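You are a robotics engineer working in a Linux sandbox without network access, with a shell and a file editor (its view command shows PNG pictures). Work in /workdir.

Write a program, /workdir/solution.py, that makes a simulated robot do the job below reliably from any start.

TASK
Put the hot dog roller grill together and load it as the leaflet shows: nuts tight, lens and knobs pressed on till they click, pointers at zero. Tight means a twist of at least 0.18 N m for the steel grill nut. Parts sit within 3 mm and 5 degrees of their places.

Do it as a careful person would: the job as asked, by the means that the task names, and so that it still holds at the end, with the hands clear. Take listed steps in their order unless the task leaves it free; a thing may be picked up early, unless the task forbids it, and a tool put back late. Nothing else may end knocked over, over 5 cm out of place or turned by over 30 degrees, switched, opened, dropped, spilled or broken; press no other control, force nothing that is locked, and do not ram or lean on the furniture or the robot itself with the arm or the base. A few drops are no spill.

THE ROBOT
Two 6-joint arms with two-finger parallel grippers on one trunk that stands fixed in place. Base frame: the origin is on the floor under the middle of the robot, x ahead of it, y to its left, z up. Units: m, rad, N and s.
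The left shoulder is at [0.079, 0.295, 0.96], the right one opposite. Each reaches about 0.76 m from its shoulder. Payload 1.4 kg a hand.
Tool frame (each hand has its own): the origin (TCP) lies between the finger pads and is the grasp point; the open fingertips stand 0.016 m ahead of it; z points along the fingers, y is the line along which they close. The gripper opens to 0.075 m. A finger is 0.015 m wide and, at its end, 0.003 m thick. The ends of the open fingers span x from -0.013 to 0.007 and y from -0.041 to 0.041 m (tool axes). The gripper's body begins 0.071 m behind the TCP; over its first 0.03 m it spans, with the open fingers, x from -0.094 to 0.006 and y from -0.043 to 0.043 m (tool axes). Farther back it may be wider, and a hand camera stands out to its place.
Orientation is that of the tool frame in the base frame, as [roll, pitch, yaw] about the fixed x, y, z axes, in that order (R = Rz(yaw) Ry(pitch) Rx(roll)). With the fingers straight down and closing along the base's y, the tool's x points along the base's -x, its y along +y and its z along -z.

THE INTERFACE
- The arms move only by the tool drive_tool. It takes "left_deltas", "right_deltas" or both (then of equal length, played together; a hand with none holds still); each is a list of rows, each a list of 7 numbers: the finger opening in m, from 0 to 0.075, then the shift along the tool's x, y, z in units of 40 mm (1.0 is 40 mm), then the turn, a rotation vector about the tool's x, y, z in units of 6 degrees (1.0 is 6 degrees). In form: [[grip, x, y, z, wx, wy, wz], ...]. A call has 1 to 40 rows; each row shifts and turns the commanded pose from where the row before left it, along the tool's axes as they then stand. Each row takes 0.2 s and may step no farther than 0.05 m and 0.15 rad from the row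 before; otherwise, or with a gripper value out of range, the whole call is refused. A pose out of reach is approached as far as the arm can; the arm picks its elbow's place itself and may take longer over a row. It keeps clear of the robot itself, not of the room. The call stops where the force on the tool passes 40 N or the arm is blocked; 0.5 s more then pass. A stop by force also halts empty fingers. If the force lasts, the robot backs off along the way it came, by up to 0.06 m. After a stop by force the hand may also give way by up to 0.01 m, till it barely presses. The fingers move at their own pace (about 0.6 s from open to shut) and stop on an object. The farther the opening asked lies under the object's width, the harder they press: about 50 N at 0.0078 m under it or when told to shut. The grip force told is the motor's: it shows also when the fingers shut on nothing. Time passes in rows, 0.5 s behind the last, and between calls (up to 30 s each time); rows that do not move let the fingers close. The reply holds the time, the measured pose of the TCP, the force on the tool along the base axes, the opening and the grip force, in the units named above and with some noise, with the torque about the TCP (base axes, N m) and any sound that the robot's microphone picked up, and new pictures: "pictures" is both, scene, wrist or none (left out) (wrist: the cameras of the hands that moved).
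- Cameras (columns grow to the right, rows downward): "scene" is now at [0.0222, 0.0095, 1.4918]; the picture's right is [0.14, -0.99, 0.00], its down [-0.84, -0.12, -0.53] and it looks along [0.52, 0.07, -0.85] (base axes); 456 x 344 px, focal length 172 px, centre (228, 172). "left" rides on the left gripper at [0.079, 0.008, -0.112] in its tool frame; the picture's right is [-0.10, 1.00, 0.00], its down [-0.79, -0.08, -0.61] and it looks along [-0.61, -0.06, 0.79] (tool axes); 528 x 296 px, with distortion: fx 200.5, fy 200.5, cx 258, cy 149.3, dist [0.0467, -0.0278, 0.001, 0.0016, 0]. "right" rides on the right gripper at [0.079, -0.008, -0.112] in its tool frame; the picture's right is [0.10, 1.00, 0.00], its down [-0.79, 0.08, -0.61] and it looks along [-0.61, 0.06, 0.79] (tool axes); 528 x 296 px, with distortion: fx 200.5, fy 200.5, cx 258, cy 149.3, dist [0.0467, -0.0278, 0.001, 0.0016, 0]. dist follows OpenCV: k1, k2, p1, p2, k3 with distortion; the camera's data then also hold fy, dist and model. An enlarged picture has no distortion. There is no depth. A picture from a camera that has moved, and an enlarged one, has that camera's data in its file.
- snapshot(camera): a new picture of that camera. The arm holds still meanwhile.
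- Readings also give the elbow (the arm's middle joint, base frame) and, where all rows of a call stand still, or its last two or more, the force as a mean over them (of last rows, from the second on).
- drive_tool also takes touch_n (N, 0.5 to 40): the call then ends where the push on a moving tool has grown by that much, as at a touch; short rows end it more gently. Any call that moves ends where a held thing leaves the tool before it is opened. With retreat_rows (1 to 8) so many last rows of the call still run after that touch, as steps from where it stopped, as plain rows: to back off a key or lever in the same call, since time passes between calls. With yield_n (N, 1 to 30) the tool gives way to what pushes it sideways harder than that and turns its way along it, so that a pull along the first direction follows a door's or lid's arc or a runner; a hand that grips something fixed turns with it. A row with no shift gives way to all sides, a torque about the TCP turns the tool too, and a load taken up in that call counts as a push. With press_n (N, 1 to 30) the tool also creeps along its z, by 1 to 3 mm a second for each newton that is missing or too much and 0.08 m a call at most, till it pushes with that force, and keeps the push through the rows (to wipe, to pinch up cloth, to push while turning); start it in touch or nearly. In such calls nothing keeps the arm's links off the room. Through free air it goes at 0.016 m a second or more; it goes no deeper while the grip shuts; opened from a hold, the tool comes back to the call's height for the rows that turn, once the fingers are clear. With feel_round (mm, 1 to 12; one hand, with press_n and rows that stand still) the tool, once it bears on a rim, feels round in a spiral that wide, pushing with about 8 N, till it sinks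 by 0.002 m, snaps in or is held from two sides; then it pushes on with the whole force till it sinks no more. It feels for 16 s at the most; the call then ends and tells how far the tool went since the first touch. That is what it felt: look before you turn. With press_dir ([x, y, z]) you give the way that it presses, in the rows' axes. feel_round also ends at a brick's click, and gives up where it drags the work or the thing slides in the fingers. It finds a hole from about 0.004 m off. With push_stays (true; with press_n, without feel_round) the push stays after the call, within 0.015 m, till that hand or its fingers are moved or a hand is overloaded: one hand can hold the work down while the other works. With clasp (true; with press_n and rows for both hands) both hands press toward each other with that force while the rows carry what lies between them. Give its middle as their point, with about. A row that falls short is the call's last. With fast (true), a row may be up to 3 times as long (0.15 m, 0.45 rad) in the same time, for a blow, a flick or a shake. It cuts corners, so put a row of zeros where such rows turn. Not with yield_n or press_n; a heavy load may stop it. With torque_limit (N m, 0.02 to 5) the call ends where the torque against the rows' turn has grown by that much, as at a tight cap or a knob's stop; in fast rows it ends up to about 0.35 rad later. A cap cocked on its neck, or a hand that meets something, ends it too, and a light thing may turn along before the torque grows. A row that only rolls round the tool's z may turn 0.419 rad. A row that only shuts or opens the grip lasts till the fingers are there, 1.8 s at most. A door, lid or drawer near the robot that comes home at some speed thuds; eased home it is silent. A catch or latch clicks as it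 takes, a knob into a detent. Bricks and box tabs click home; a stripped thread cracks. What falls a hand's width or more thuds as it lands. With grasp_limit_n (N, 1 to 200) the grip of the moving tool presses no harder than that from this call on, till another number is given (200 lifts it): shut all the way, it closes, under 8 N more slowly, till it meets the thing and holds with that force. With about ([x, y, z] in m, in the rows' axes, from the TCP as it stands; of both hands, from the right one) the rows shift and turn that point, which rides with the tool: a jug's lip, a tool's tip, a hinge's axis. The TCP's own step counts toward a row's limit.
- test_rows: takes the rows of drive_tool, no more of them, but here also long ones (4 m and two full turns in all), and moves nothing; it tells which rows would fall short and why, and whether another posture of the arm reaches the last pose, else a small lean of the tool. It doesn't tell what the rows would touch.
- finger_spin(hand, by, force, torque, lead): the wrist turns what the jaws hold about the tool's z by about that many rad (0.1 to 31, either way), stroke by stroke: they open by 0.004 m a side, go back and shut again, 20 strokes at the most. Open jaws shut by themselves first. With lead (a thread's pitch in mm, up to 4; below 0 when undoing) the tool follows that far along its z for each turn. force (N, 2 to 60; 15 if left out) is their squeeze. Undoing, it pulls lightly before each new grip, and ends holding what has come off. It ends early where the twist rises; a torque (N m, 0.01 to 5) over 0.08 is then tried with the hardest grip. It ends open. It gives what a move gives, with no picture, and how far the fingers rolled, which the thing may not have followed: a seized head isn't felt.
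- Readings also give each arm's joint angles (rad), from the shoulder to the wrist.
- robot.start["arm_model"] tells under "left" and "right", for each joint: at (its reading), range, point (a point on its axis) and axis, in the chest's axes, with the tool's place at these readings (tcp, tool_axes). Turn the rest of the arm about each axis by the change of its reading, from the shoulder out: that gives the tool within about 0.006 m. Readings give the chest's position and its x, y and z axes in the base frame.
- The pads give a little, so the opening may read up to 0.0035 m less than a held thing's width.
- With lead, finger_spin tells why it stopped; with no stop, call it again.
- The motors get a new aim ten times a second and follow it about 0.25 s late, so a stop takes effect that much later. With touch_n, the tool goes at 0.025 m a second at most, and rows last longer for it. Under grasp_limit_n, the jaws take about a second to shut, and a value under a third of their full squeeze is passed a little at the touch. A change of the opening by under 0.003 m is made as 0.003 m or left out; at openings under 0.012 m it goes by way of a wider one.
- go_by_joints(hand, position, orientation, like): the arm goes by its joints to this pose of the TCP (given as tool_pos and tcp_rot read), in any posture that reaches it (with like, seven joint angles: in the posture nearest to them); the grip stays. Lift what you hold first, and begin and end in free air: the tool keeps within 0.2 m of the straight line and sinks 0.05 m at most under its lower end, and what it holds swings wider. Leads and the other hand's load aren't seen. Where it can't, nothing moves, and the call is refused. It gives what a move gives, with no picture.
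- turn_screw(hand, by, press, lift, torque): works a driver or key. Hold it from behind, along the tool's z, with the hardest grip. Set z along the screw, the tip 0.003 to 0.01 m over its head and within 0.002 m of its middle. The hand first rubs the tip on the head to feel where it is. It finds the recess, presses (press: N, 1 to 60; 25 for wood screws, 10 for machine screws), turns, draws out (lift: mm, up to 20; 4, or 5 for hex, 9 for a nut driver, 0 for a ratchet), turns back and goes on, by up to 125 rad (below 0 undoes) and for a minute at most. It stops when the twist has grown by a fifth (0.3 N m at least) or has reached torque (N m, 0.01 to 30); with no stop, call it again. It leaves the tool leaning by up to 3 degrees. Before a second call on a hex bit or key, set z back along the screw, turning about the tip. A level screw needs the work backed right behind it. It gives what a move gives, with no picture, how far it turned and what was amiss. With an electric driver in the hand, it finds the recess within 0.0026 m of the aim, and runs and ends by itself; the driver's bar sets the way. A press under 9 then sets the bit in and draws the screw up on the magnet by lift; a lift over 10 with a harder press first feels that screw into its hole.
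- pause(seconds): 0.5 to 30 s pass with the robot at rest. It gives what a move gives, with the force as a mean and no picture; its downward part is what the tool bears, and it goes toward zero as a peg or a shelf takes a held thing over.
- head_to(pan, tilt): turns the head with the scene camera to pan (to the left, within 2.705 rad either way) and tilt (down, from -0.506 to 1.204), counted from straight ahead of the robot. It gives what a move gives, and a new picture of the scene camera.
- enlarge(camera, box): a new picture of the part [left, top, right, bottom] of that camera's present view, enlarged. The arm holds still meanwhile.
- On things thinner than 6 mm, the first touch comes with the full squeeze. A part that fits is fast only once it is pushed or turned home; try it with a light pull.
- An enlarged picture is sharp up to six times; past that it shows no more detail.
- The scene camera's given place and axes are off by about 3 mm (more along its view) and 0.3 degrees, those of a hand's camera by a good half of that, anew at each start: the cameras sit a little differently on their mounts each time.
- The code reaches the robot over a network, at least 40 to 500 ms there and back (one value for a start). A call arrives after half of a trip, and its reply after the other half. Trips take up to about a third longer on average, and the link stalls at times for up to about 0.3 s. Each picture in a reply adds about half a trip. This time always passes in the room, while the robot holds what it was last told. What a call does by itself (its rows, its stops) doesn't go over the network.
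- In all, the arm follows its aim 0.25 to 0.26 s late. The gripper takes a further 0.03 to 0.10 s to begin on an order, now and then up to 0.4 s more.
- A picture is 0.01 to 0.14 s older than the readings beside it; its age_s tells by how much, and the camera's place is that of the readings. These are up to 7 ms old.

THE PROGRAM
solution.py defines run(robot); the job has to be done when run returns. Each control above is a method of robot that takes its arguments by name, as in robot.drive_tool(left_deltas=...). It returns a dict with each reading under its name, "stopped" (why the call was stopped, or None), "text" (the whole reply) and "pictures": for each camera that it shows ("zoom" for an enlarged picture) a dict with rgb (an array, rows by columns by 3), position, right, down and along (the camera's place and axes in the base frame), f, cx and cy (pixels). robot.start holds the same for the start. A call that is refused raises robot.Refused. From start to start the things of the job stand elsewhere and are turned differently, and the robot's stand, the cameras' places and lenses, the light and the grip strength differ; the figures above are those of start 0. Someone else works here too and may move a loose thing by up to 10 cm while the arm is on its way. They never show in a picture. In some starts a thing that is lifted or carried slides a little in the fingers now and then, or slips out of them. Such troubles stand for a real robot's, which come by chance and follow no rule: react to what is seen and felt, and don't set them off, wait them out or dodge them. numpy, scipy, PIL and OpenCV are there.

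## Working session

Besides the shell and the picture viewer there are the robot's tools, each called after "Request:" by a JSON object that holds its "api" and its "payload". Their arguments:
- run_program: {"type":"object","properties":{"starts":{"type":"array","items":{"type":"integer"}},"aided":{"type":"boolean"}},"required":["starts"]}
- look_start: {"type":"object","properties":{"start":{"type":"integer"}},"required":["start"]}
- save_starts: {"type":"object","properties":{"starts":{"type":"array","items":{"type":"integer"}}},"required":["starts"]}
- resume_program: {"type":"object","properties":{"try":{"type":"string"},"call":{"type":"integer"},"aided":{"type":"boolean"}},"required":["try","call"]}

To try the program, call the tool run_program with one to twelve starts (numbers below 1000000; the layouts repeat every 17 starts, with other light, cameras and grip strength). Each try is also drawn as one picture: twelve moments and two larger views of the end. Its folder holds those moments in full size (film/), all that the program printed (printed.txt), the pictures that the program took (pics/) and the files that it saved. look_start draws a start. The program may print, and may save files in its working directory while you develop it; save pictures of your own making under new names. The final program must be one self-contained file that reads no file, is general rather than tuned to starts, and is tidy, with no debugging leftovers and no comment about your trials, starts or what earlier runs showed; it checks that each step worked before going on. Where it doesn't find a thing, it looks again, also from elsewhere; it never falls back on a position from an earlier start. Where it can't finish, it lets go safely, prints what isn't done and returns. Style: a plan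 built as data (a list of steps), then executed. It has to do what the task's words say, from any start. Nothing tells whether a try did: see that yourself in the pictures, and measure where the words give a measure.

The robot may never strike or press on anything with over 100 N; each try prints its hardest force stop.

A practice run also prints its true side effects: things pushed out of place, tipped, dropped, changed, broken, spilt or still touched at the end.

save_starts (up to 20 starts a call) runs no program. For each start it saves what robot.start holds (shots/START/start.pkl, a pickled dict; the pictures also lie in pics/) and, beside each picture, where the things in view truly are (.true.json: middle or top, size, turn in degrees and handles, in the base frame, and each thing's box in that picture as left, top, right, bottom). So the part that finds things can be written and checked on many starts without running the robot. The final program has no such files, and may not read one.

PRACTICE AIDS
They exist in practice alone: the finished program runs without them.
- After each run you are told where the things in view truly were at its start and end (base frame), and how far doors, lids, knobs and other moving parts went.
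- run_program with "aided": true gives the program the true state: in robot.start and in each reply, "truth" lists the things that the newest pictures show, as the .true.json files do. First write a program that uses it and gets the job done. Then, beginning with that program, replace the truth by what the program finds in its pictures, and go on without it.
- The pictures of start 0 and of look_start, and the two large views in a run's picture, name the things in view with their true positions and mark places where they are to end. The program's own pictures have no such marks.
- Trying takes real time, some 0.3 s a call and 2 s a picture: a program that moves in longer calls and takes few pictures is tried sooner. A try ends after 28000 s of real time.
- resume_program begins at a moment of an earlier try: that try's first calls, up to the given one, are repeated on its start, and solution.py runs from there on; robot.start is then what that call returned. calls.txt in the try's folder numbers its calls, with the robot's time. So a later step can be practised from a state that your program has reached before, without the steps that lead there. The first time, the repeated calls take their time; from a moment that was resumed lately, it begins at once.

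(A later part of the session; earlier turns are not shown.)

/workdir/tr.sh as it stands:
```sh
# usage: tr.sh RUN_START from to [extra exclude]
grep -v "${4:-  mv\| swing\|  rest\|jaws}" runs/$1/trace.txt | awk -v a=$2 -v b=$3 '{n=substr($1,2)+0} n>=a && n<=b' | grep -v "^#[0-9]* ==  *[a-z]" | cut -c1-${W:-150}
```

```bash
cd /workdir; cat mock.py; cat src/c_kit.py | sed -n 1,178p
```

```text
"""kinematic stand-in: python3 mock.py START[:seed] ...  (runs the plan with perfect tracking and perfect sight)"""
import sys,os,pickle,json,glob,time,numpy as np,types
os.makedirs('/tmp/mock%d'%os.getpid(),exist_ok=True); os.chdir('/tmp/mock%d'%os.getpid())
S=types.ModuleType('sol'); sys.modules['sol']=S; exec(compile(open('/workdir/lib.py').read(),'lib.py','exec'),S.__dict__)
globals().update({k:v for k,v in S.__dict__.items() if not k.startswith('__')})
class Robot:
    class Refused(Exception): pass
    def __init__(s,n):
        s.start=pickle.load(open(f'/workdir/shots/{n}/start.pkl','rb')); s.state={k:v for k,v in s.start.items() if k!='pictures'}; s.state.update(stopped=None,text='',pictures={}); s.job=None; s.worst=(1,'')
        s.T={h:pose(Rotation.from_euler('xyz',s.start[h+'_tcp_rot']).as_matrix(),s.start[h+'_tool_pos']) for h in SIDES}
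    def drive_tool(s,**k):
        for h in SIDES:
            for r in k.get(h+'_deltas',[]):
                d=np.array(r[1:])*np.repeat((0.04,6*DEG),3); assert norm(d[:3])<=0.05 and norm(d[3:])<=0.15,d
                s.T[h]=s.T[h]@nudged(np.eye(4),d); s.state['t']+=0.2; t=s.job.thing
                s.state.update({h+'_tool_pos':s.T[h][:3,3].copy(),h+'_tcp_rot':Rotation.from_matrix(s.T[h][:3,:3]).as_euler('xyz'),h+'_gripper_width':r[0] or (t.kind.width*MM if t else 0),h+'_contact_force':np.zeros(3),h+'_moment':np.array([0,0,0.3]),h+'_gripper_force':50,'heard':'snap'*(r[0]==0 and not any(a.held for a in s.job.arms))})
        s.state['t']+=0.7; return dict(s.state)
    def pause(s,seconds): s.state['t']+=seconds; return dict(s.state)
    def enlarge(s,**k): s.state['t']+=0.3; return dict(stopped=None,text='',pictures={'zoom':dict(s.start['pictures'][k['camera']],dist=None)})
def scene_of(n,seed):
    tr=json.load(open(f'/workdir/shots/{n}/pics/000_scene.true.json'))['things']
    g=[t for t in tr if t['name']=='roller grill'][0]; G=at(*g['centre'][:2],0.74)@turn(EZ,(g['yaw']+90)*DEG)
    sc=Scene(G,G@(at(.136,-.006)@turn(EZ,-5.8*DEG) if n==15 else at(.114,-.002))); K={'pan':PAN,'roller':ROLLER,'cover':COVER,'guard':GUARD,'wiener':WIENER,'nut':NUT,'knob':KNOB}
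    for t in tr:
        k=K.get(t['name'].split()[-1])
        if k:
            T=at(*t['centre'][:2],0.74+k.rest*MM)@turn(EZ,(t['yaw']+90*(k in(COVER,KNOB)))*DEG); sc.things.append(Thing(k,T,spread(1,1)))
            if k.stand: sc.fixtures.append((k.stand,T))
    for k,x,y in ((LENS,-.17,0),(KNOB,-.19,-.06),(NUT,-.16,-.12)): sc.things.append(Thing(k,G@at(x,y)@turn(EZ,n*1.3),spread(1,1)))
    if seed:
        for t in sc.things:
            if t.kind in (PAN,COVER):
                for _ in range(200):
                    T=nudged(t.T,np.r_[RNG.uniform(-.04,.04,2),0,0,0,RNG.uniform(-1.57,1.57)])
                    if sc.room(t,T[None],0.01)[0]>0.008: t.T=T; break
    return sc
def survey(self):
    for arm in self.arms: arm.swing([PARKED],0.035)
    self.scene=scene_of(START,SEED)
    for arm in self.arms: arm.x[12]=float(os.environ.get('DX',0))*MM; arm.x[3]=float(os.environ.get('DQ',0))*DEG
def observe(self,shape,place,views,*a,**k): return Fit(place(self.x),np.eye(6)*1e-8,0.8,100)
def find_again(self,t):
    for _ in range(20):
        T=nudged(t.T,np.r_[RNG.normal(size=2)*0.005,0,0,0,RNG.normal()*6*DEG])
        if self.scene.room(t,T[None],0.005)[0]>0: t.T=T; break
    return t
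S.pointing=lambda *a:np.eye(4)
Job.overview=lambda *a:None; Job.feel_middle=lambda *a:True; Job.wring=lambda *a:True; Job.survey=survey; Arm.observe=observe; Job.find_again=find_again; Arm.give=lambda s,q,w=None:np.zeros(6); S.locate=lambda shape,T,*a,**k:Fit(T,np.eye(6)*1e-8,0.8,100)
LINE=[]
def tr(name,f):
    g=getattr(Job,name)
    def h(self,p,*a): LINE.append(f(self,p)); return g(self,p,*a)
    setattr(Job,name,h)
def show(job,T): L=inv(job.scene.grill)@T; return f'({L[0,3]*1e3:.0f},{L[1,3]*1e3:.0f},{heading(L)/DEG%180:.0f})'
tr('pick',lambda j,g:f'{g.arm.side[0]}{g.cost:.0f}'+'D'*int(j.scene.daring/1.5)); tr('pull',lambda j,p:f'PULL{"D"*int(j.scene.daring/1.5)}{"top" if p.push else ""}{show(j,p.thing.T)*VERB}{show(j,p.end)*VERB}'); tr('relay',lambda j,r:f'RELAY{"air"*r.in_air}{show(j,r.tool@inv(r.first.hold))*VERB}')
VERB=int(os.environ.get('VERB',0)); ONLY=os.environ.get('ONLY','').split(',')
if __name__=='__main__':
    for a in sys.argv[1:]:
        START,SEED=(list(map(int,a.split(':')))+[0])[:2]; RNG=np.random.default_rng(START*100+SEED); robot=Robot(START); robot.job=job=Job(robot); job.survey(); LINE.clear(); t0=time.process_time(); last=None
        S.print=lambda *a:LINE.append('!!'+a[0]); job.recover=lambda **k:None
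        for step in make_plan():
            home=job.scene.grill@at(*np.multiply(step.place[:3],MM))@turn(EZ,step.place[3]*DEG)
            if step.kind is not last: LINE.append('|'+step.kind.name.split()[-1][:3]); last=step.kind
            try:
                if not any(w in step.name for w in ONLY): raise KeyError
                job.carry_out(step,1)
            except (Trouble,KeyError) as e:
                if isinstance(e,Trouble): LINE.append(f'**FAIL {e} {show(job,job.scene.loose(step.kind)[0].T)}**')
                t=job.scene.loose(step.kind)[0]; t.T,t.placed=home,True
                for arm in job.arms: arm.held=None
        print(a,' '.join(LINE),f't {robot.state["t"]:.0f} cpu {time.process_time()-t0:.0f}',flush=True)
# ---------------------------------------------------------------- the kit (mm; x away from the user, y to the left)

BED_X, DECK_Z, WALL_Z, AXLE_Z = 26.5, 45, 85, 76
SLOT_XS = BED_X + 30 * np.arange(-2, 3)
STUD_Y, STUD_Z, PIN_X = 112, 111, 55
SHAFT_X, SHAFT_Y, SHAFT_Z, LAMP_Z = -87.5, 55, 57, 54
BRACKET_X, BRACKET_Z = -59.5, 75
COVER_HEIGHT = 12


def grill_shape():
    s = Shape()
    r = 4
    x, y, heights = 107.5 - r, 132 - r, (6 + r, DECK_Z - r)
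    s.solid([(i * (x + a * r), j * (y + b * r), z + k * c * r)
             for i in SIGNS for j in SIGNS for z, k in zip(heights, (-1, 1))
             for a, b, c in ((1, 0, 0), (0, 1, 0), (0, 0, 1), (.7, .7, 0), (.7, 0, .7), (0, .7, .7))])
    for i, z in itertools.product(SIGNS, heights):
        s.outline((i * x, -y, z), (i * x, y, z), r).outline((-x, i * y, z), (x, i * y, z), r)
    for i, j in itertools.product(SIGNS, SIGNS):
        s.outline((i * x, j * y, heights[0]), (i * x, j * y, heights[1]), r)
    lamp = (SHAFT_X, 0, DECK_Z), (SHAFT_X, 0, LAMP_Z)
    s.rod(*lamp, 5).ring(lamp[0], 5).ring(lamp[1], 5)
    for j in SIGNS:
        a, b = BED_X + j * 67, BED_X + j * 71
        s.box((a, b), (-85, 85), (DECK_Z, 50), False)
        s.line((a, -85, 50), (b, -85, 50), (b, 85, 50), (a, 85, 50), (a, -85, 50))
        a, b = BED_X - 76, BED_X + 76
        s.box((a, b), (j * 104.1, j * 132), (DECK_Z, WALL_Z - 0.3))
        s.box((a, b), (j * 90, j * 104.1), (DECK_Z, 72), False)
        s.line((a, j * 90, 72), (a, j * 90, DECK_Z), (b, j * 90, DECK_Z), (b, j * 90, 72))
        for k in range(-3, 3):
            p, q = max(BED_X + 30 * k + 4.6, a), min(BED_X + 30 * k + 25.4, b)
            tooth = [(p, 72), (p, 80), (p + 3, WALL_Z), (q - 3, WALL_Z), (q, 80), (q, 72)]
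            face = [(u, j * 90, w) for u, w in tooth]
            s.prism(face, (0, j * 14, 0), False).line(*face, *[(q + 9.2, j * 90, 72)] * (k < 2))
            for u, w in tooth[2:4]:
                s.line((u, j * 90, w), (u, j * 104, w))
        for u, top in ((BED_X, STUD_Z), (BED_X - PIN_X, 95), (BED_X + PIN_X, 95)):
            s.rod((u, j * STUD_Y, WALL_Z), (u, j * STUD_Y, top - 1), 3).ring((u, j * STUD_Y, top), 2)
        foot, neck, top = ((SHAFT_X, j * SHAFT_Y, z) for z in (DECK_Z, SHAFT_Z - 1, SHAFT_Z))
        s.rod(foot, neck, 4).ring(neck, 4).ring(top, 3)
        s.box((BRACKET_X - 6.7, BRACKET_X + 6.7), (j * 80.2, j * 95.8), (DECK_Z, BRACKET_Z - 0.2))
        s.line(*[(BRACKET_X + u, j * v, BRACKET_Z - 0.2) for u, v in ((-2.7, 80), (-2.7, 91), (2.7, 91), (2.7, 80))])
    return s


def pan_shape():
    s = Shape().box((-82, 82), (-61, 61), (0, 2), False)
    for j in SIGNS:
        s.box((-83, 83), (j * 63.5, j * 64.6), (3.8, 14.9), False)
        s.box((j * 84.5, j * 85.6), (-62, 62), (3.8, 14.9), False)
        for r, z, up, out in ((1.1, 14.9, EZ, 0), (3.8, 3.8, -EZ, j)):
            s.outline((-80, j * (65 - r), z), (80, j * (65 - r), z), r, up + out * EY)
            s.outline((j * (86 - r), -59, z), (j * (86 - r), 59, z), r, up + out * EX)
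    return s


def roller_shape():
    s = Shape().rod((-87.3, 0, 0), (87.3, 0, 0), 10.9)
    for j in SIGNS:
        s.rod((j * 88.3, 0, 0), (j * 102, 0, 0), 3.95)
        for x, radius in ((87.3, 10.9), (88.3, 9.9), (102, 3.95), (103, 2.95)):
            s.ring((j * x, 0, 0), radius, EX)
    return s


def cover_shape():
    s = Shape().box((-76, 76), (-20, 20), (0, COVER_HEIGHT))
    for x in (-PIN_X, 0, PIN_X):
        s.ring((x, 0, COVER_HEIGHT), 3.5)
    return s


def nut_shape():
    s = Shape().outline((0, 0, 7.2), (0, 0, 16.8), 14.6).drum((0, 0, 6.2), (0, 0, 18), 14.25, 14)
    s.outline((0, 0, 1), (0, 0, 6), 9).drum((0, 0, 0), (0, 0, 6.2), 8, 8.6)
    for z, radius in ((0, 4.25), (0, 8), (6.2, 14.25), (18, 14), (18, 3.25)):
        s.ring((0, 0, z), radius)
    return s


def lens_shape():
    s = Shape().rod((0, 0, 0.9), (0, 0, 10.4), 10.65).ball((0, 0, 10.4), 10.65, EZ)
    s.drum((0, 0, 10.4), (0, 0, 17.6), 10.3, 7.5).drum((0, 0, 17.6), (0, 0, 19), 7.5, 2)
    return s.ring((0, 0, 0.9), 10.65).ring((0, 0, 0.9), 5.25)


def knob_shape():
    s = Shape().rod((0, 0, 0.8), (0, 0, 10.5), 14.8).rod((0, 0, 10.5), (0, 0, 19.85), 14.4)
    s.drum((0, 0, 19.85), (0, 0, 22), 14.4, 12.4)
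    for z, radius in ((0.8, 14.8), (19.85, 14.4), (22, 12.4)):
        s.ring((0, 0, z), radius)
    return s


def guard_shape():
    return Shape().box((-90, 90), (-2, 2), (0, 66)).box((-90, 90), (-2.9, 2.9), (66, 76))


def wiener_shape():
    s = Shape().rod((-65, 0, 0), (65, 0, 0), 9.8)
    for j in SIGNS:
        s.ball((j * 65, 0, 0), 9.8, j * EX).drum((j * 65, 0, 0), (j * 73, 0, 0), 9.5, 5)
    return s


def leaflet_shape():
    """The leaflet on its plinth, and the wall behind it."""
    s = Shape().line((0, -210, 76), (0, 210, 76), (153, 210, 335), (153, -210, 335), (0, -210, 76))
    s.prism([(0, -210, 76), (153, -210, 335), (190, -210, 335), (190, -210, 76)], (0, 420, 0), False)
    return s.box((0, 190), (-189, 189), (0, 76), False).box((190, 240), (-900, 900), (0, 600), False)


def neighbours_shape():
    """The room left to whatever stands beside the work, in the leaflet's frame."""
    return Shape().box((-370, 190), (520, 900), (0, 110), False).box((-370, 190), (-900, -510), (0, 170), False)


def rack_shape():
    """The piece of the rack under one roller, in the roller's frame."""
    s = Shape().box((-89, 89), (-25, 25), (-20, -14), False)
    for j in SIGNS:
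        s.box((j * 89, j * 104), (-25, 25), (-20, 1), False)
    return s


def tray_shape():
    """The piece of the tray under one wiener, in the wiener's frame."""
    return Shape().box((-85, 85), (-25, 25), (-16, -10), False)


def holder_shape():
    return Shape().box((-56, 56), (-19, 19), (-4, 18), False)


# ---------------------------------------------------------------- the hand (mm, in the tool frame)

TIP_Z = 16
FINGER_CUTS = [(TIP_Z, -6.5, 3.0), (5, -15, 4.6), (-5, -23, 6.2), (-20, -37, 11), (-40, -58, 19), (-56, -94, 23),
               (-72, -94, 25)]  # height, back edge, thickness


def hand_shape(opening):
    s, half = Shape(), opening / MM / 2
    for j, piece in itertools.product(SIGNS, zip(FINGER_CUTS, FINGER_CUTS[1:])):
        s.solid([(x, j * (half + y), z) for z, back, thick in piece for x in (back, 7) for y in (0, thick)])
    return s.box((-94, 7), (-43, 43), (-88, -68), False).drum((-43.7, 0, -88), (-43.7, 0, -200), 30)


def finger_outlines(opening):
    """The outlines of the fingers as the hand's camera sees them."""
    s, half = Shape(), opening / MM / 2
    outer = [(7, 17.3, -35), (7, 10.85, -20), (7, 5.9, -5), (7, 4.5, 5), (7, 2.5, TIP_Z)]
    inner = [(7, 0, TIP_Z), (-4.6, 0, TIP_Z), (-11.8, 0, 8), (-18.4, 0, 0), (-24.6, 0, -10), (-35.1, 0, -25)]
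    for j in SIGNS:
        s.line(*[(x, j * (half + y), z) for x, y, z in outer + inner])
    return s


def finger_points(opening):
    """Points all over the lower part of the fingers."""
    heights, backs, thicks = np.array(FINGER_CUTS[::-1], float).T
    z, u, v, j = grid((16, 13, 10, 7, 3, -1, -6, -12, -19, -27, -36), np.linspace(0, 1, 5), (0, 1), SIGNS)
    x = 7 + u * (np.interp(z, heights, backs) - 7)
    return np.c_[x, j * (opening / MM / 2 + v * np.interp(z, heights, thicks)), z] * MM


def body_points(opening):
    """Points on the rest of the hand: the roots of the fingers, the body, the camera and the wrist."""
    root = opening / MM / 2 + 22
    parts = [grid(np.linspace(-70, 7, 6), np.linspace(-root, root, 5), [-48]),
             grid(np.linspace(-94, 7, 7), np.linspace(-1, 1, 7) * max(45, root), (-66, -100)),
             grid((20, 40, 60), (-15, 15), [-105]), grid((70, 94), (-22, 0, 22), (-99, -128)),
             grid((-78, -44, -10), (-34, 0, 34), (-130, -165, -200))]
    return np.concatenate([np.c_[tuple(p)] for p in parts]) * MM
```

```bash
cd /workdir; cat src/b_shape.py; W=170 sh tr.sh 036_start87 0 100 xxx | head -70
```

```text
# ---------------------------------------------------------------- shapes

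class Shape:
    """A rigid thing: convex solids, and the edges that pictures show of it. Built in mm."""

    PITCH = 0.7

    def __init__(self):
        self.solids, self.corners, self.rods, self.balls = [], [], [], []
        self.points, self.steps = np.zeros((0, 3)), np.zeros((0, 3))

    def solid(self, corners):
        corners = np.asarray(corners, float) * MM
        planes = ConvexHull(corners).equations
        self.solids.append(planes[np.unique(planes.round(5), axis=0, return_index=True)[1]])
        self.corners.append(corners)
        return self

    def _edge(self, points, steps):
        self.points = np.r_[self.points, points * MM]
        self.steps = np.r_[self.steps, np.broadcast_to(steps, points.shape) * MM]
        return self

    def line(self, *path):
        for a, b in zip(np.array(path[:-1], float), np.array(path[1:], float)):
            n = int(norm(b - a) / self.PITCH) + 1
            self._edge(a + np.outer(np.arange(n) + 0.5, b - a) / n, (b - a) / n)
        return self

    def ring(self, centre, radius, axis=EZ):
        u, v = across(axis)
        n = int(2 * np.pi * radius / self.PITCH * 2) + 1
        t = np.arange(n)[:, None] * 2 * np.pi / n
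        return self._edge(np.array(centre) + radius * (np.cos(t) * u + np.sin(t) * v),
                          (np.cos(t) * v - np.sin(t) * u) * 2 * np.pi * radius / n)

    def prism(self, outline, along, edges=True):
        a = np.asarray(outline, float)
        b = a + along
        if edges:
            self.line(*a, a[0]).line(*b, b[0])
            for p, q in zip(a, b):
                self.line(p, q)
        return self.solid(np.r_[a, b])

    def box(self, x, y, z, edges=True):
        outline = [(x[i], y[j], z[0]) for i, j in ((0, 0), (1, 0), (1, 1), (0, 1))]
        return self.prism(outline, (0, 0, z[1] - z[0]), edges)

    def outline(self, a, b, radius, side=(0, 0, 0)):
        """The outlines of a cylinder, which depend on the point of view; of its half toward side, if that is given."""
        self.rods.append((np.array(a, float) * MM, np.array(b, float) * MM, radius * MM, np.array(side, float)))
        return self

    def drum(self, a, b, radius, end_radius=None):
        u, v = across(np.subtract(b, a))
        t = np.linspace(0, 2 * np.pi, 16 if radius > 6 else 8, endpoint=False)[:, None]
        circle = np.cos(t) * u + np.sin(t) * v
        return self.solid(np.r_[radius * circle + a, (end_radius or radius) * circle + b])

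    def rod(self, a, b, radius):
        return self.outline(a, b, radius).drum(a, b, radius)

    def ball(self, centre, radius, side):
        """The outline of the half of a ball that lies toward side."""
        self.balls.append((np.array(centre, float) * MM, radius * MM, np.array(side, float)))
        return self

    def add(self, other, T):
        """Take in the solids of another shape at T."""
        for planes, corners in zip(other.solids, other.corners):
            normals = planes[:, :3] @ T[:3, :3].T
            self.solids.append(np.c_[normals, planes[:, 3] - normals @ T[:3, 3]])
            self.corners.append(apply(T, corners))
        return self

    def edges(self, eye):
        """Points on all edges and outlines as seen from eye, and the steps between them."""
        points, steps = [self.points], [self.steps]
        for a, b, radius, side in self.rods:
            axis = unit(b - a)
            out = eye - a - (eye - a) @ axis * axis
            k = radius / max(norm(out), radius)
            n = int(norm(b - a) / MM / self.PITCH) + 1
            for sign in (1, -1):
                rim = radius * (k * unit(out) + sign * np.sqrt(1 - k * k) * np.cross(axis, unit(out)))
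                points.append(a + rim + np.outer(np.arange(n) + 0.5, b - a) / n)
                steps.append(np.tile((b - a) / n * (rim @ side >= 0), (n, 1)))
        for centre, radius, side in self.balls:
            k = min(radius / norm(eye - centre), 1.0)
            u, v = across(eye - centre)
            t = np.linspace(0, 2 * np.pi, 96, endpoint=False)[:, None]
            r = radius * np.sqrt(1 - k * k)
            rim = radius * k * unit(eye - centre) + r * (np.cos(t) * u + np.sin(t) * v)
            points.append(centre + rim)
            steps.append((np.cos(t) * v - np.sin(t) * u) * r * 2 * np.pi / 96 * (rim @ side > 0)[:, None])
        return np.concatenate(points), np.concatenate(steps)

    def surface(self):
        """Points spread over the edges and corners."""
        return np.concatenate([self.edges(EZ)[0][::14], *[corners[::2] for corners in self.corners]])

    def hides(self, eye, points, margin):
        """Which points the solids, grown by margin, hide from the eye."""
        hidden = np.zeros(len(points), bool)
        rays = points - eye
        for planes in self.solids:
            room = margin - planes[:, :3] @ eye - planes[:, 3]
            rate = rays @ planes[:, :3].T
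            t = room / np.where(np.abs(rate) < 1e-12, 1e-12, rate)
            enter = np.where(rate < 0, t, 0).max(axis=1, initial=0)
            leave = np.where(rate >= 0, t, 1).min(axis=1, initial=1)
            hidden |= enter < leave
        return hidden

    def gap(self, points, most):
        """A lower bound for each point's distance from the solids, up to most; below 0 inside."""
        def near(points, corners):
            return np.all((points > corners.min(axis=0) - most) & (points < corners.max(axis=0) + most), axis=1)

        gaps = np.full(len(points), float(most))
        rows = np.flatnonzero(near(points, np.concatenate(self.corners)))
        for planes, corners in zip(self.solids, self.corners) if len(rows) else ():
            close = rows[near(points[rows], corners)]
            gaps[close] = np.minimum(gaps[close], (points[close] @ planes[:, :3].T + planes[:, 3]).max(axis=1))
        return gaps


#1  swing l q [-57 -17 114 80 90 -0] miss [0.6 -0.8 0.1 0.1 -0.1 0.1] t 3
#2  swing r q [-57 -17 114 80 90 -0] miss [0.2 0.5 -0.6 0.2 -0.3 -0.3] t 8
#8  swing l q [-35 -28 74 35 90 -0] miss [0.2 -2.2 2.4 0.1 -0.6 -0.4] t 22
#16   pointing 131.4
#16   pointing -175.7
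#16 !! [1, 4, 2, 5, 2, 2, 1, 1]
#16 == [1, 4, 2, 5, 2, 2, 1, 1]
#16 == STEP drip pan t 22 cpu 29
#17  swing l q [-5 -8 110 52 90 -0] miss [-2.0 -1.4 -3.1 0.0 0.4 0.2] t 60
#18 SEE l fingers ok share 0.85 n 125 off [-1.0 -0.4 1.8 -0.2 -0.1 0.0] sd [0.20 0.13 0.23 0.10 0.22 0.28] tool [0.0 -0.0 0.0 -0.0 -0.0 0.0] 0.0s
#19 SEE l grill ok share 0.66 n 464 off [-21.7 -2.2 -18.6 0.7 5.1 0.1] sd [0.36 0.18 0.39 0.15 0.18 0.11] tool [-2.3 5.6 10.3 -0.7 -5.1 -0.0] 1.0s
#20 SEE l grill ok share 0.71 n 841 off [-0.2 0.2 0.7 0.2 -0.0 0.1] sd [0.13 0.07 0.13 0.05 0.06 0.04] tool [0.3 1.0 -0.5 -0.2 0.0 -0.1] 1.0s
#21  swing l q [6 -9 136 24 97 -51] miss [-0.3 0.3 -0.5 0.3 -0.3 -0.4] t 66
#22 SEE l grill ok share 0.75 n 675 off [2.3 1.6 0.0 0.2 -0.1 0.3] sd [0.18 0.13 0.17 0.08 0.06 0.04] tool [-1.9 -0.4 0.2 -0.1 0.2 -0.2] 0.1s
#23  swing l q [-10 1 120 38 89 54] miss [0.9 -0.4 1.0 -0.3 0.1 0.5] t 72
#24 SEE l grill ok share 0.70 n 818 off [-0.1 -1.9 0.3 -0.3 -0.2 -0.1] sd [0.11 0.10 0.12 0.08 0.07 0.05] tool [0.6 0.8 -0.2 0.2 0.2 0.1] 0.9s
#24 >> pull drip pan left cost 16.7 tilt 50 push 0 [138.9 -321.2 0.6] yaw 36.5 way [-78 -8 1] to [79.9 -297.2 1.1] yaw 24.0
#25  swing l q [13 65 64 9 110 77] miss [1.7 -1.9 -1.6 0.1 -0.1 0.0] t 86
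#26 SEE l pan ok share 0.75 n 188 off [5.2 -0.1 4.5 -0.1 -0.7 0.2] sd [0.93 0.27 0.45 0.16 0.16 0.20] tool [-2.2 0.4 -3.8 0.1 0.4 -0.1] 0.4s
#27   mv l way [23 -12 -20] miss [0.5 -2.0 -2.5 -0.0 -0.0 0.2] lead [0 0 0] F [-2.8 0.0 0.4] M [0.00 -0.02 0.00] w 0.0
#29   rest l 1 q3 50 moved [0.0 0.0 0.0]
#29   mv l way [0 -2 -3] miss [-1.3 1.0 -2.0 0.0 0.2 0.3] lead [0 -1 -2] F [-1.1 0.6 1.3] M [0.00 0.00 -0.03] w 0.0
#30   mv l way [-1 1 -2] miss [-0.9 0.2 -0.9 0.2 0.4 -0.2] lead [-1 -1 -3] F [1.2 -0.1 0.2] M [0.00 0.01 -0.04] w 0.0
#32   rest l 1 q3 42 moved [0.3 0.1 0.5]
#32   mv l way [8 -5 -13] miss [-2.2 -0.3 -5.0 0.3 0.9 -0.2] lead [-1 -1 -3] F [-0.7 0.2 1.7] M [0.01 0.02 -0.02] w 0.0
#34   rest l 1 q3 41 moved [0.1 -0.1 0.4]
#34   mv l way [-2 -0 -5] miss [-3.5 0.1 -4.1 0.4 0.8 -0.3] lead [-2 -1 -7] F [-1.5 1.0 1.3] M [0.03 -0.02 0.00] w 0.0
#35   mv l way [-29 -3 -4] miss [-9.1 -0.6 -5.4 0.4 2.1 -0.6] lead [-5 -1 -10] F [2.3 0.3 2.6] M [-0.03 0.04 -0.01] w 0.0 push [0.0 0.0 0.0]
#36   mv l way [-35 -3 -5] miss [-7.8 0.7 -7.0 0.9 3.2 -0.7] lead [-9 -1 -12] F [2.2 -0.8 0.2] M [-0.01 -0.01 -0.01] w 0.0 push [0.0 0.0 0.0]
#37   mv l way [-33 -2 -7] miss [-6.0 2.0 -7.1 1.1 3.5 -0.8] lead [-13 -1 -15] F [1.6 0.1 2.3] M [0.01 -0.02 0.00] w 0.0 push [0.0 0.0 0.0]
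#38   mv l way [-6 2 -7] miss [-3.9 1.3 -7.2 1.0 3.7 -0.9] lead [-15 0 -15] F [2.4 -0.5 1.8] M [0.01 -0.05 -0.03] w 0.0
#40   mv l way [4 0 30] miss [2.0 0.7 4.8 -0.2 -0.3 0.2] lead [0 0 0] F [1.0 0.0 -0.9] M [-0.03 -0.02 0.00] w 0.0
#40 >> find_again drip pan [79.9 -297.2 1.1] yaw 24.0
#41  swing l q [-57 -17 114 80 90 1] miss [-1.1 -1.0 -0.6 -0.5 -0.0 -0.3] t 112
#42 << sight drip pan [84.6 -294.5 0.5] yaw 28.2
#42 << pull [79.9 -297.2 1.1] yaw 24.0
#42 >> pull drip pan left cost 5.6 tilt 30 push 0 [84.6 -294.5 0.5] yaw 28.2 way [-36 23 0] to [70.0 -278.3 0.7] yaw 16.3
#43  swing l q [20 62 60 34 94 -85] miss [3.1 -0.1 -2.5 0.2 -0.6 0.0] t 130
#44 SEE l pan ok share 0.93 n 169 off [5.0 -2.5 -0.9 -0.5 -0.5 0.0] sd [0.25 0.39 0.47 0.24 0.23 0.17] tool [-0.8 0.5 0.9 0.3 0.2 0.1] 0.4s
#47   rest l 2 q3 50 moved [0.6 1.0 0.6]
#47   mv l way [21 -7 -29] miss [0.6 0.5 -3.2 0.2 0.0 -0.1] lead [0 0 0] F [-0.2 0.6 0.8] M [0.00 0.05 -0.02] w 0.0
#49   rest l 1 q3 49 moved [0.1 0.0 0.1]
#49   mv l way [1 0 -3] miss [0.4 0.9 0.0 0.1 -0.2 0.0] lead [0 0 -2] F [-1.3 -0.7 0.9] M [0.00 0.01 -0.02] w 0.0
#51   rest l 1 q3 42 moved [0.1 0.0 0.1]
#51   mv l way [8 -1 -14] miss [-6.0 3.4 -13.7 0.5 1.5 0.0] lead [0 0 -2] F [-2.1 -0.7 2.4] M [-0.04 0.03 0.02] w 0.0
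#53   rest l 1 q3 44 moved [0.1 0.0 -0.5]
#53   mv l way [-6 3 -14] miss [-7.7 3.3 -13.2 0.5 2.5 0.1] lead [-4 3 -11] F [-0.7 0.4 3.7] M [-0.02 0.03 -0.01] w 0.0
#54   mv l way [-20 11 -13] miss [-13.4 7.2 -12.5 1.1 5.1 0.6] lead [-9 5 -15] F [2.5 -1.1 2.4] M [-0.05 -0.07 0.03] w 0.0 push [0.0 0.0 0.0]
#55   mv l way [-26 15 -12] miss [-8.4 3.6 -12.0 0.9 5.1 0.5] lead [-15 9 -15] F [2.2 -1.3 1.3] M [-0.03 -0.08 -0.03] w 0.0 push [0.0 0.0 0.0]
#56   mv l way [-20 11 -12] miss [-9.2 1.6 -11.4 0.8 5.1 0.4] lead [-15 10 -15] F [1.1 -2.2 2.6] M [-0.04 -0.07 0.01] w 0.0 push [0.0 0.0 0.0]
#57   mv l way [-9 2 -11] miss [-9.1 1.5 -11.2 0.8 5.1 0.4] lead [-15 11 -15] F [1.4 -1.3 3.1] M [-0.04 -0.07 -0.01] w 0.0
#59   mv l way [3 -2 30] miss [0.9 -1.1 5.5 -0.1 -0.4 0.0] lead [0 0 0] F [0.7 -0.6 -0.6] M [-0.03 -0.02 -0.03] w 0.0
#59 >> find_again drip pan [70.0 -278.3 0.7] yaw 16.3
#60  swing l q [-57 -17 115 80 90 -0] miss [-0.8 0.1 0.1 -0.3 0.2 0.3] t 159
#61 << sight drip pan [83.5 -281.6 0.5] yaw 22.6
#61 << pull [70.0 -278.3 0.7] yaw 16.3
#61 >> pick drip pan left cost 8.5 hold [16 -64 23] tilt 10 lean 16 [83.5 -281.6 0.5] yaw 22.6
#61 >> take_hold drip pan left
#64   rest l 2 q3 43 moved [-1.1 0.7 -1.3]
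#64  swing l q [13 68 43 54 94 -111] miss [-4.0 2.6 -10.0 0.4 1.0 -0.2] t 172
#65 SEE l pan ok share 0.76 n 173 off [2.8 1.2 2.7 0.0 -0.4 0.1] sd [0.16 0.48 0.50 0.28 0.29 0.13] tool [-1.4 -0.2 -2.2 0.0 0.3 -0.0] 0.0s
#68   rest l 1 q3 41 moved [0.3 0.1 -0.2]
#68   mv l way [4 -1 -32] miss [-0.3 0.5 -1.7 0.1 0.2 -0.2] lead [0 0 0] F [0.0 0.6 -0.1] M [0.01 0.01 -0.01] w 22.0
#71   rest l 2 q3 37 moved [0.7 -2.0 0.9]
#71   mv l way [4 -3 -21] miss [-0.2 0.0 -4.5 0.1 0.2 -0.1] lead [-0 0 -1] F [-1.0 0.2 0.6] M [0.00 0.03 -0.03] w 22.0
#74   rest l 2 q3 36 moved [-0.2 -0.8 0.2]
#74   mv l way [-0 0 -4] miss [-1.0 0.5 -2.6 0.0 0.3 0.3] lead [-0 0 -4] F [-0.9 0.5 -0.2] M [0.00 0.04 0.04] w 22.0
#76   rest l 1 q3 35 moved [0.0 0.0 0.0]
#76   mv l way [-1 1 -3] miss [-2.5 0.8 -0.9 0.0 0.3 0.2] lead [-1 1 -6] F [-0.8 -0.1 0.3] M [-0.02 0.02 0.01] w 22.0
#79   rest l 2 q3 35 moved [0.0 0.7 -0.4]
```

```bash
cd /workdir; cat tr.sh; for d in runs/03[2-6]_*; do echo "$d $(awk '/STEP roller 1/{exit} /measure|check|sits/{print}' $d/trace.txt | tail -3 | cut -c1-190 | tr '\n' '|')"; done; cat exp/common.py | head -120
```

```text
# usage: tr.sh RUN_START from to [extra exclude]
grep -v "${4:-  mv\| swing\|  rest\|jaws}" runs/$1/trace.txt | awk -v a=$2 -v b=$3 '{n=substr($1,2)+0} n>=a && n<=b' | grep -v "^#[0-9]* ==  *[a-z]" | cut -c1-${W:-150}
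runs/032_start57 
runs/033_start70 #101 << check drip pan share 0.96 n 134 off [-2.7 -0.5 -0.4 1.1 -0.8 -0.1] sd [0.42 0.35 0.26 0.24 0.22 0.13] [24.2 1.5 44.6] yaw -90.1|
runs/033_start72 #58 << check drip pan share 0.89 n 131 off [-1.0 4.7 0.5 0.6 -0.9 -0.1] sd [0.15 0.79 0.20 0.18 0.14 0.15] [25.5 4.7 45.5] yaw -90.1|
runs/033_start73 #56 << check drip pan share 0.79 n 232 off [-6.1 3.8 4.3 -0.6 -0.0 0.1] sd [0.12 0.86 0.32 0.14 0.27 0.10] [20.4 3.8 49.3] yaw -89.9|
runs/033_start74 #31 STOPPED stopped in row 6 (right hand): the held thing left the tool; the commanded pose is now the measured one|#31 !! drip pan: stopped in row 6 (right hand): the held thing left the tool; the commanded pose is now the measured one|#97 << check drip pan share 0.92 n 168 off [-1.4 2.2 -1.7 -0.4 -0.0 -0.1] sd [0.13 0.16 0.14 0.11 0.12 0.12] [25.1 2.2 43.3] yaw -90.1|
runs/034_start78 #65 << check drip pan share 0.88 n 153 off [-1.5 2.0 0.8 -0.1 0.6 -0.0] sd [0.13 0.22 0.17 0.13 0.17 0.14] [24.9 2.0 45.8] yaw -90.0|
runs/034_start79 #62 << check drip pan share 0.90 n 150 off [0.3 -0.2 -1.3 -0.0 -0.5 0.1] sd [0.12 0.23 0.19 0.13 0.20 0.12] [26.8 -0.2 43.7] yaw -89.9|
runs/034_start81 #253 << check drip pan share 0.92 n 157 off [-2.1 2.2 -2.2 -0.2 -0.2 0.0] sd [0.14 0.18 0.16 0.12 0.14 0.15] [24.4 2.2 42.8] yaw -90.0|
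runs/034_start82 #84 << check drip pan share 0.93 n 150 off [-1.5 2.2 -1.7 -0.3 0.0 -0.2] sd [0.15 0.23 0.16 0.12 0.15 0.15] [25.0 2.2 43.3] yaw -90.2|
runs/035_start10 #111 << check roller share 0.81 n 129 off [-0.9 -0.2 1.1 0.5 0.0 0.4] sd [0.31 0.45 0.59 0.34 5.00 0.20] [25.6 -0.2 77.1] yaw -89.6|#137 << check roller share 0.91 n 126 off [0.1 0.4 0.6 0.3 0.0 0.0] sd [0.23 0.42 0.55 0.28 5.00 0.14] [-3.4 0.4 76.6] yaw -90.0|#181 << check roller share 0.78 n 174 off [-0.8 0.8 -0.0 0.0 0.0 0.1] sd [0.12 0.27 0.25 0.15 5.00 0.10] [-34.3 0.8 76.0] yaw -89.9|
runs/035_start11 #110 << check roller share 0.83 n 124 off [-0.1 1.3 2.5 1.0 0.0 0.8] sd [0.32 0.38 0.62 0.34 5.00 0.21] [26.4 1.3 78.5] yaw -89.2|#137 << check roller share 0.69 n 178 off [-0.5 0.6 -0.0 0.0 0.0 0.0] sd [0.18 0.30 0.38 0.23 5.00 0.13] [-4.0 0.6 76.0] yaw -90.0|#162 << check roller share 0.71 n 183 off [-0.1 -0.4 -0.6 -0.1 -0.0 -0.1] sd [0.16 0.20 0.31 0.23 5.00 0.13] [-33.6 -0.4 75.4] yaw -90.1|
runs/035_start13 #170 << check roller share 0.60 n 129 off [1.0 -0.3 -1.4 0.4 -0.0 0.3] sd [2.04 0.62 2.64 2.76 5.00 2.15] [-18.0 -0.6 94.5] yaw 90.1|#178 << check roller share 0.59 n 130 off [1.0 -0.3 -1.4 0.2 0.0 0.2] sd [2.08 0.61 2.69 2.74 5.00 2.13] [-17.9 -0.6 94.4] yaw 90.1|#211 << check roller share 0.76 n 189 off [0.4 0.1 -0.2 -0.2 -0.0 0.2] sd [0.11 0.20 0.27 0.19 5.00 0.10] [-33.1 0.1 75.8] yaw -89.8|
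runs/035_start14 #122 << check roller share 0.79 n 145 off [-1.2 1.6 2.0 0.7 -0.0 0.5] sd [0.34 0.29 0.49 0.27 5.00 0.21] [25.3 1.6 78.0] yaw -89.5|#150 << check roller share 0.78 n 185 off [-0.1 -0.5 0.2 0.2 -0.0 0.1] sd [0.16 0.31 0.36 0.23 5.00 0.11] [-3.6 -0.5 76.2] yaw -89.9|#179 << check roller share 0.71 n 208 off [-0.2 -1.5 -0.8 -0.3 0.0 -0.2] sd [0.13 0.22 0.29 0.21 5.00 0.11] [-33.7 -1.5 75.2] yaw -90.2|
runs/036_start77 #109 << check drip pan share 0.86 n 157 off [4.3 -0.0 1.8 -0.0 -4.2 -0.7] sd [0.14 0.19 0.17 0.15 0.15 0.13] [30.8 -0.0 46.8] yaw -90.7|
runs/036_start80 #121 << check drip pan share 0.89 n 112 off [-0.8 -0.9 -2.4 0.2 0.0 -0.8] sd [0.25 0.23 0.33 0.26 0.18 0.25] [25.7 -0.9 42.6] yaw -90.8|
runs/036_start84 #106 << check drip pan share 0.93 n 158 off [1.2 -0.9 -1.9 0.0 -0.2 -0.4] sd [0.12 0.19 0.15 0.14 0.13 0.12] [27.7 -0.9 43.1] yaw -90.4|
runs/036_start87 #120 << check drip pan share 0.95 n 134 off [-2.6 -0.2 -0.5 1.1 -0.8 -0.1] sd [0.37 0.31 0.26 0.25 0.24 0.13] [24.6 1.7 44.5] yaw -90.1|
def which(robot):
    import glob
    for f in glob.glob('/workdir/shots/*/start.pkl'):
        s=pickle.load(open(f,'rb'))
        if norm(np.subtract(s['left_tool_pos'],robot.start['left_tool_pos']))+norm(s['pictures']['scene']['position']-np.array(robot.start['pictures']['scene']['position']))<0.0015: return int(f.split('/')[-2])
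def snap(job,arm,name,pts):
    v=arm.view(pts); cv2.imwrite(f'z_{LOG[0].n:04d}_{name}.jpg',v.rgb[:,:,::-1]); return v
def hsnap(job,name,pts):
    v=job.head.view(pts); cv2.imwrite(f'z_{LOG[0].n:04d}_{name}.jpg',v.rgb[:,:,::-1]); return v
def traced(cls,name,before=None,after=None):
    f=getattr(cls,name)
    def g(self,*a,**k):
        if before: log(N(),'>>',name,before(self,*a,**k))
        r=f(self,*a,**k)
        if after: log(N(),'<<',name,after(self,r,*a,**k))
        return r
    setattr(cls,name,g)
def tilt(T): return np.arccos(-T[2,2])/DEG
traced(Job,'pick',lambda j,g,*a:f'{g.thing.kind.name} {g.arm.side} cost {g.cost:.1f} hold {F(g.hold[:3,3]*1e3,0)} tilt {tilt(g.hold):.0f} lean {lean(g.tool):.0f} '+show(j,g.thing.T))
traced(Job,'pull',lambda j,p:f'{p.thing.kind.name} {p.arm.side} cost {p.cost:.1f} tilt {tilt(p.start):.0f} push {p.push} '+show(j,p.thing.T)+' way '+F(p.way*1e3,0)+' to '+show(j,p.end),lambda j,r,p:show(j,p.thing.T))
traced(Job,'relay',lambda j,r:f'{r.first.thing.kind.name} {r.first.arm.side}->{r.second.arm.side if r.second else None} cost {r.cost:.1f} tip {np.arccos(r.first.thing.T[2,2])/DEG:.0f} -> {np.arccos((r.tool@inv(r.first.hold))[2,2])/DEG:.0f} tilts {tilt(r.first.tool):.0f} {tilt(r.tool):.0f} to '+show(j,r.tool@inv(r.first.hold)))
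traced(Job,'find_again',lambda j,t:f'{t.kind.name} '+show(j,t.T))
traced(Job,'lower',None,lambda j,r,arm,*a:f'{r} '+show(j,arm.load()))
traced(Job,"recover",lambda j,keep:keep.name if keep else None)
_measure=Job.measure
def measure(self,thing,home,views,sc):
    try: return _measure(self,thing,home,views,sc)
    finally:
        fit=LAST['fit']; prior,cov=LAST['prior'],LAST['cov']
        if views[-1] is not None:
            for i,v in enumerate(views): overlay(v,thing.kind.shape,fit.T,sc,f'{LOG[0].n:04d}_check{i} {fit.share:.2f}')
            log(N(),'<< check',thing.kind.name,f'share {fit.share:.2f} n {fit.count} off',F(offset(prior,fit.T)*U),'sd',F(np.sqrt(np.diag(fit.covariance))*U,2),show(self,fit.T))
            for v in views: v.maps={}
            pickle.dump((thing.kind.name,prior,cov,[({k:x for k,x in v.__dict__.items() if k not in('image','screens')},[(sh.__dict__,T,m) for sh,T,m in v.screens]) for v in views],self.scene.grill,[(t.kind.name,t.T) for t in self.scene.things if t is not thing],[(sh.__dict__,T,m) for sh,T,m in sc[:1]],None),open(f'chk_{LOG[0].n:04d}.pkl','wb'))
Job.measure=measure
traced(Job,'centre',lambda j,s,t:t.kind.name)
traced(Job,'look_down',lambda j,t,h:t.kind.name)
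traced(Job,'take_hold',lambda j,g:f'{g.thing.kind.name} {g.arm.side}')
_over=Job.overview
def overview(self,*a):
    try: return _over(self,*a)
    finally: fit=LAST['fit']; log(N(),'OVER',f'share {fit.share:.2f} n {fit.count} off',F(offset(LAST['prior'],fit.T)*U))
Job.overview=overview
_follow=Arm.follow
def follow(self,o,poses,*a,**k):
    r=_follow(self,o,poses,*a,**k); log(N(),'  fo',self.side[0],len(poses),'miss',F(r*U),'F',F(self.force),'M',F(self.moment,2),f'w {self.width*1e3:.1f} f {self.squeeze:.0f} t {LOG[0].t:.0f}'); return r
Arm.follow=follow
_tw=Arm.twist_about
def tw(self,p): r=_tw(self,p); log(N(),f'  twist {r:.2f} yaw {heading(self.tool())/DEG:.1f}'); return r
Arm.twist_about=tw
traced(Job,'lay_aside',lambda j,*a,**k:'')
traced(Job,'wring',lambda j,*a:'',lambda j,r,*a:r)
traced(Job,'press',lambda j,*a:'')
traced(Job,'sight',None,lambda j,r,k,*a:f'{k.name} '+(show(j,r.T) if r else 'none'))
_print=print
def print(*a,**k):
    if k: return _print(*a,**k)
    _print(N(),*a); log(N(),'!!',*a)
def go(job,steps):
    fails=0
    try:
        for step in steps:
            checkpoint(job,step.name.replace(' ','_')); log(N(),'== STEP',step.name,f't {LOG[0].t:.0f} cpu {time.process_time():.0f}')
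            try: job.carry_out(step)
            except Trouble as e:
                print('GAVE UP',step.name,e); fails+=1
                if fails>1 or any(a.held for a in job.arms): break
                for t in job.scene.things:
                    if t.astray: t.astray,t.placed=False,True
    finally:
        job.withdraw(); checkpoint(job,'end'); hsnap(job,'end',padded(H(job,0,0,60)[:3,3],0.16)); print(f'END t {LOG[0].t:.0f} cpu {time.process_time():.0f}')
_pointing=pointing
def pointing(kind,view,T):
    r=_pointing(kind,view,T)
    if kind is KNOB:
        log(N(),f'  pointing {heading(r)/DEG:.1f}')
        c=view.project(apply(T,(0,0,.022))); s=norm(view.project(apply(T,(0.016,0,.022)))-c)+norm(view.project(apply(T,(0,0.016,.022)))-c)
        im=view.rgb[:,:,::-1].copy()
        for u,v in view.project(apply(T@r,[(x,0,.022) for x in (0,.013,.015)])): cv2.circle(im,(int(round(u)),int(round(v))),1,(0,255,0),-1)
        im=im[max(int(c[1]-s),0):max(int(c[1]+s),1),max(int(c[0]-s),0):max(int(c[0]+s),1)]
        if im.size: cv2.imwrite(f'p_{LOG[0].n:04d}.jpg',im)
    return r
_realign=Arm.realign
def realign(self):
    a=offset(self.reading,self.aim)*U; was=self.adrift; t=LOG[0].t; _realign(self); log(N(),' REALIGN',self.side[0],was,self.adrift,F(a),'->',F(offset(self.reading,self.aim)*U),f'{LOG[0].t-t:.1f}s')
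Arm.realign=realign
_rest=Arm.come_to_rest
def rest(self):
    n,b=LOG[0].n,self.reading; _rest(self)
    if LOG[0].n>n: log(N(),'  rest',self.side[0],LOG[0].n-n,f'q3 {self.q[2]/DEG:.0f} moved',F((offset(b,self.reading)*U)[:3]))
Arm.come_to_rest=rest

traced(Job,'feel_middle',lambda j,*a:'',lambda j,r,arm,*a:f'{r} '+show(j,arm.load()))
traced(Job,'inspect',lambda j,t:f'{t.kind.name} '+F(t.T[:3,3]*1e3,0),lambda j,r,t:f'{t in j.scene.things} tip {np.arccos(t.T[2,2])/DEG:.0f} '+F(t.T[:3,3]*1e3,0))
_find_lie=find_lie
def find_lie(kind,spot,views,screens):
    f=_find_lie(kind,spot,views,screens); log(N(),f'  lie share {f.share:.2f} n {f.count} tip {np.arccos(f.T[2,2])/DEG:.0f}')
    for i,v in enumerate(views): overlay(v,kind.shape,f.T,screens,f'{LOG[0].n:04d}_lie{i} {f.share:.2f}')
    return fawk: fatal: cannot open file `runs/032_start57/trace.txt' for reading: No such file or directory
```

```bash
cd /workdir; cat chk.py; ls runs/036_start77 | grep -v "^chk\|^p_\|jpg" | head -30
```

```text
"""helpers to look at saved check views"""
import sys,types,pickle,glob,numpy as np,cv2
S=types.ModuleType('sol'); sys.modules['sol']=S; exec(compile(open('/workdir/lib.py').read(),'lib.py','exec'),S.__dict__)
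globals().update({k:v for k,v in S.__dict__.items() if not k.startswith('__')})
np.set_printoptions(precision=2,suppress=True,linewidth=200); U=np.array([1e3]*3+[57.3]*3); K={k.name:k for k in KINDS}
def mkshape(sd): s=Shape(); s.__dict__.update(sd); return s
def load(path):
    name,prior,cov,vs,grill,things,tool,width=pickle.load(open(path,'rb')); views=[]
    for d,scr in vs:
        v=View(dict(rgb=d['rgb'],f=d['f'],cx=d['centre'][0]+.5,cy=d['centre'][1]+.5),d['camera'])
        for sd,T,m in scr: s=Shape(); s.__dict__.update(sd); v.screens.append((s,T,m))
        views.append(v)
    first=[(hand_shape(width),tool,2*MM)] if width is not None else [] if len(vs)==1 else [(mkshape(tool[0][0]),*tool[0][1:])]
    screens=first+[(GRILL,grill,.5*MM)]+[(K[n].shape,T,.5*MM) for n,T in things]
    return types.SimpleNamespace(kind=K[name],prior=prior,cov=cov,views=views,grill=grill,screens=screens,tool=tool,width=width,things=things)
def draw(v,items,box=None,s=2.,gamma=.6,spacing=6):
    im=(255*(v.rgb[:,:,::-1]/255.)**gamma).astype(np.uint8); im=cv2.resize(im,None,fx=s,fy=s,interpolation=cv2.INTER_CUBIC)
    for (shape,T,scr),col in zip(items,[(0,255,0),(255,255,0),(255,0,255)]):
        P=v.visible(shape,T,scr,spacing)[0]
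        for u,w in (v.project(apply(T,P))+0.5)*s-0.5: cv2.circle(im,(int(round(u*4)),int(round(w*4))),3,col,-1,cv2.LINE_AA,2)
    if box is not None: im=im[int(max(box[1],0)*s):int(box[3]*s),int(max(box[0],0)*s):int(box[2]*s)]
    return im
def around(v,p,r): c=v.project(np.array(p)); return [c[0]-r,c[1]-r,c[0]+r,c[1]+r]
def sheet(ims,cols,path='/workdir/v/a.png'):
    h=max(i.shape[0] for i in ims); w=max(i.shape[1] for i in ims); rows=-(-len(ims)//cols); o=np.zeros((rows*h,cols*w,3),np.uint8)
    for n,i in enumerate(ims): o[n//cols*h:n//cols*h+i.shape[0],n%cols*w:n%cols*w+i.shape[1]]=i
    cv2.imwrite(path,o); print(o.shape)
import json,functools
@functools.lru_cache(None)
def logs(d):
    f=open(d+'/log.pkl','rb'); L=[]
    try:
        while True: L.append(pickle.load(f))
    except EOFError: return L
@functools.lru_cache(None)
def picmap(d):
    out={}; files=sorted(glob.glob(d+'/pics/*_zoom.png'),key=lambda f:int(f.split('/')[-1].split('_')[0])); i=0
    for n,name,k,r in logs(d):
        if 'zoom' in r['pictures']: out[n]=(files[i],k['camera'],r['pictures']['zoom']); i+=1
    assert i==len(files); return out
def state(d,n):
    fs=sorted(glob.glob(d+'/state_*.pkl'),key=lambda f:int(f.split('state_')[1].split('_')[0])); f=next((f for f in fs if int(f.split('state_')[1].split('_')[0])>=n),fs[-1]); return pickle.load(open(f,'rb'))
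def pic(d,n):
    """view of call n with a rough camera, the arm (or None), the state"""
    f,cam,p=picmap(d)[n]; p=dict(p,rgb=cv2.imread(f)[:,:,::-1]); st=state(d,n)
    if cam=='scene': return View(p,camera_pose(p)@st['fix']),None,st
    a=Arm(types.SimpleNamespace(start=pickle.load(open(d+'/first.pkl','rb'))),cam); s=st['arms'][list(SIDES).index(cam)]
    a.note(next(r for m,_,_,r in logs(d)[n::-1] if cam+'_tool_pos' in r)); a.x=s['x'].copy(); a.x[a.PLAY]=0
    return View(p,a.camera()),a,st
def anchor(v,st,screens,cov=spread(4,.8)):
    f=locate(GRILL,st['grill'],cov,[v],screens,enough=.9); v.camera=st['grill']@inv(f.T)@v.camera; return f.share
def rel(G,T): L=inv(G)@T; return np.r_[L[:3,3]*1e3,Rotation.from_matrix(L[:3,:3]).as_euler('xyz',degrees=True)]
calls.txt
film
film.png
first.pkl
log.pkl
pics
printed.txt
solution.py
state_1021_splash_guard.pkl
state_1049_wiener_1.pkl
state_109_roller_1.pkl
state_1168_wiener_2.pkl
state_1250_wiener_3.pkl
state_1293_wiener_4.pkl
state_1319_end.pkl
state_155_roller_2.pkl
state_15_drip_pan.pkl
state_185_roller_3.pkl
state_214_roller_4.pkl
state_243_roller_5.pkl
state_271_left_axle_cover.pkl
state_316_right_axle_cover.pkl
state_402_left_nut.pkl
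state_682_right_nut.pkl
state_845_lens.pkl
state_894_left_knob.pkl
state_933_right_knob.pkl
trace.txt
```

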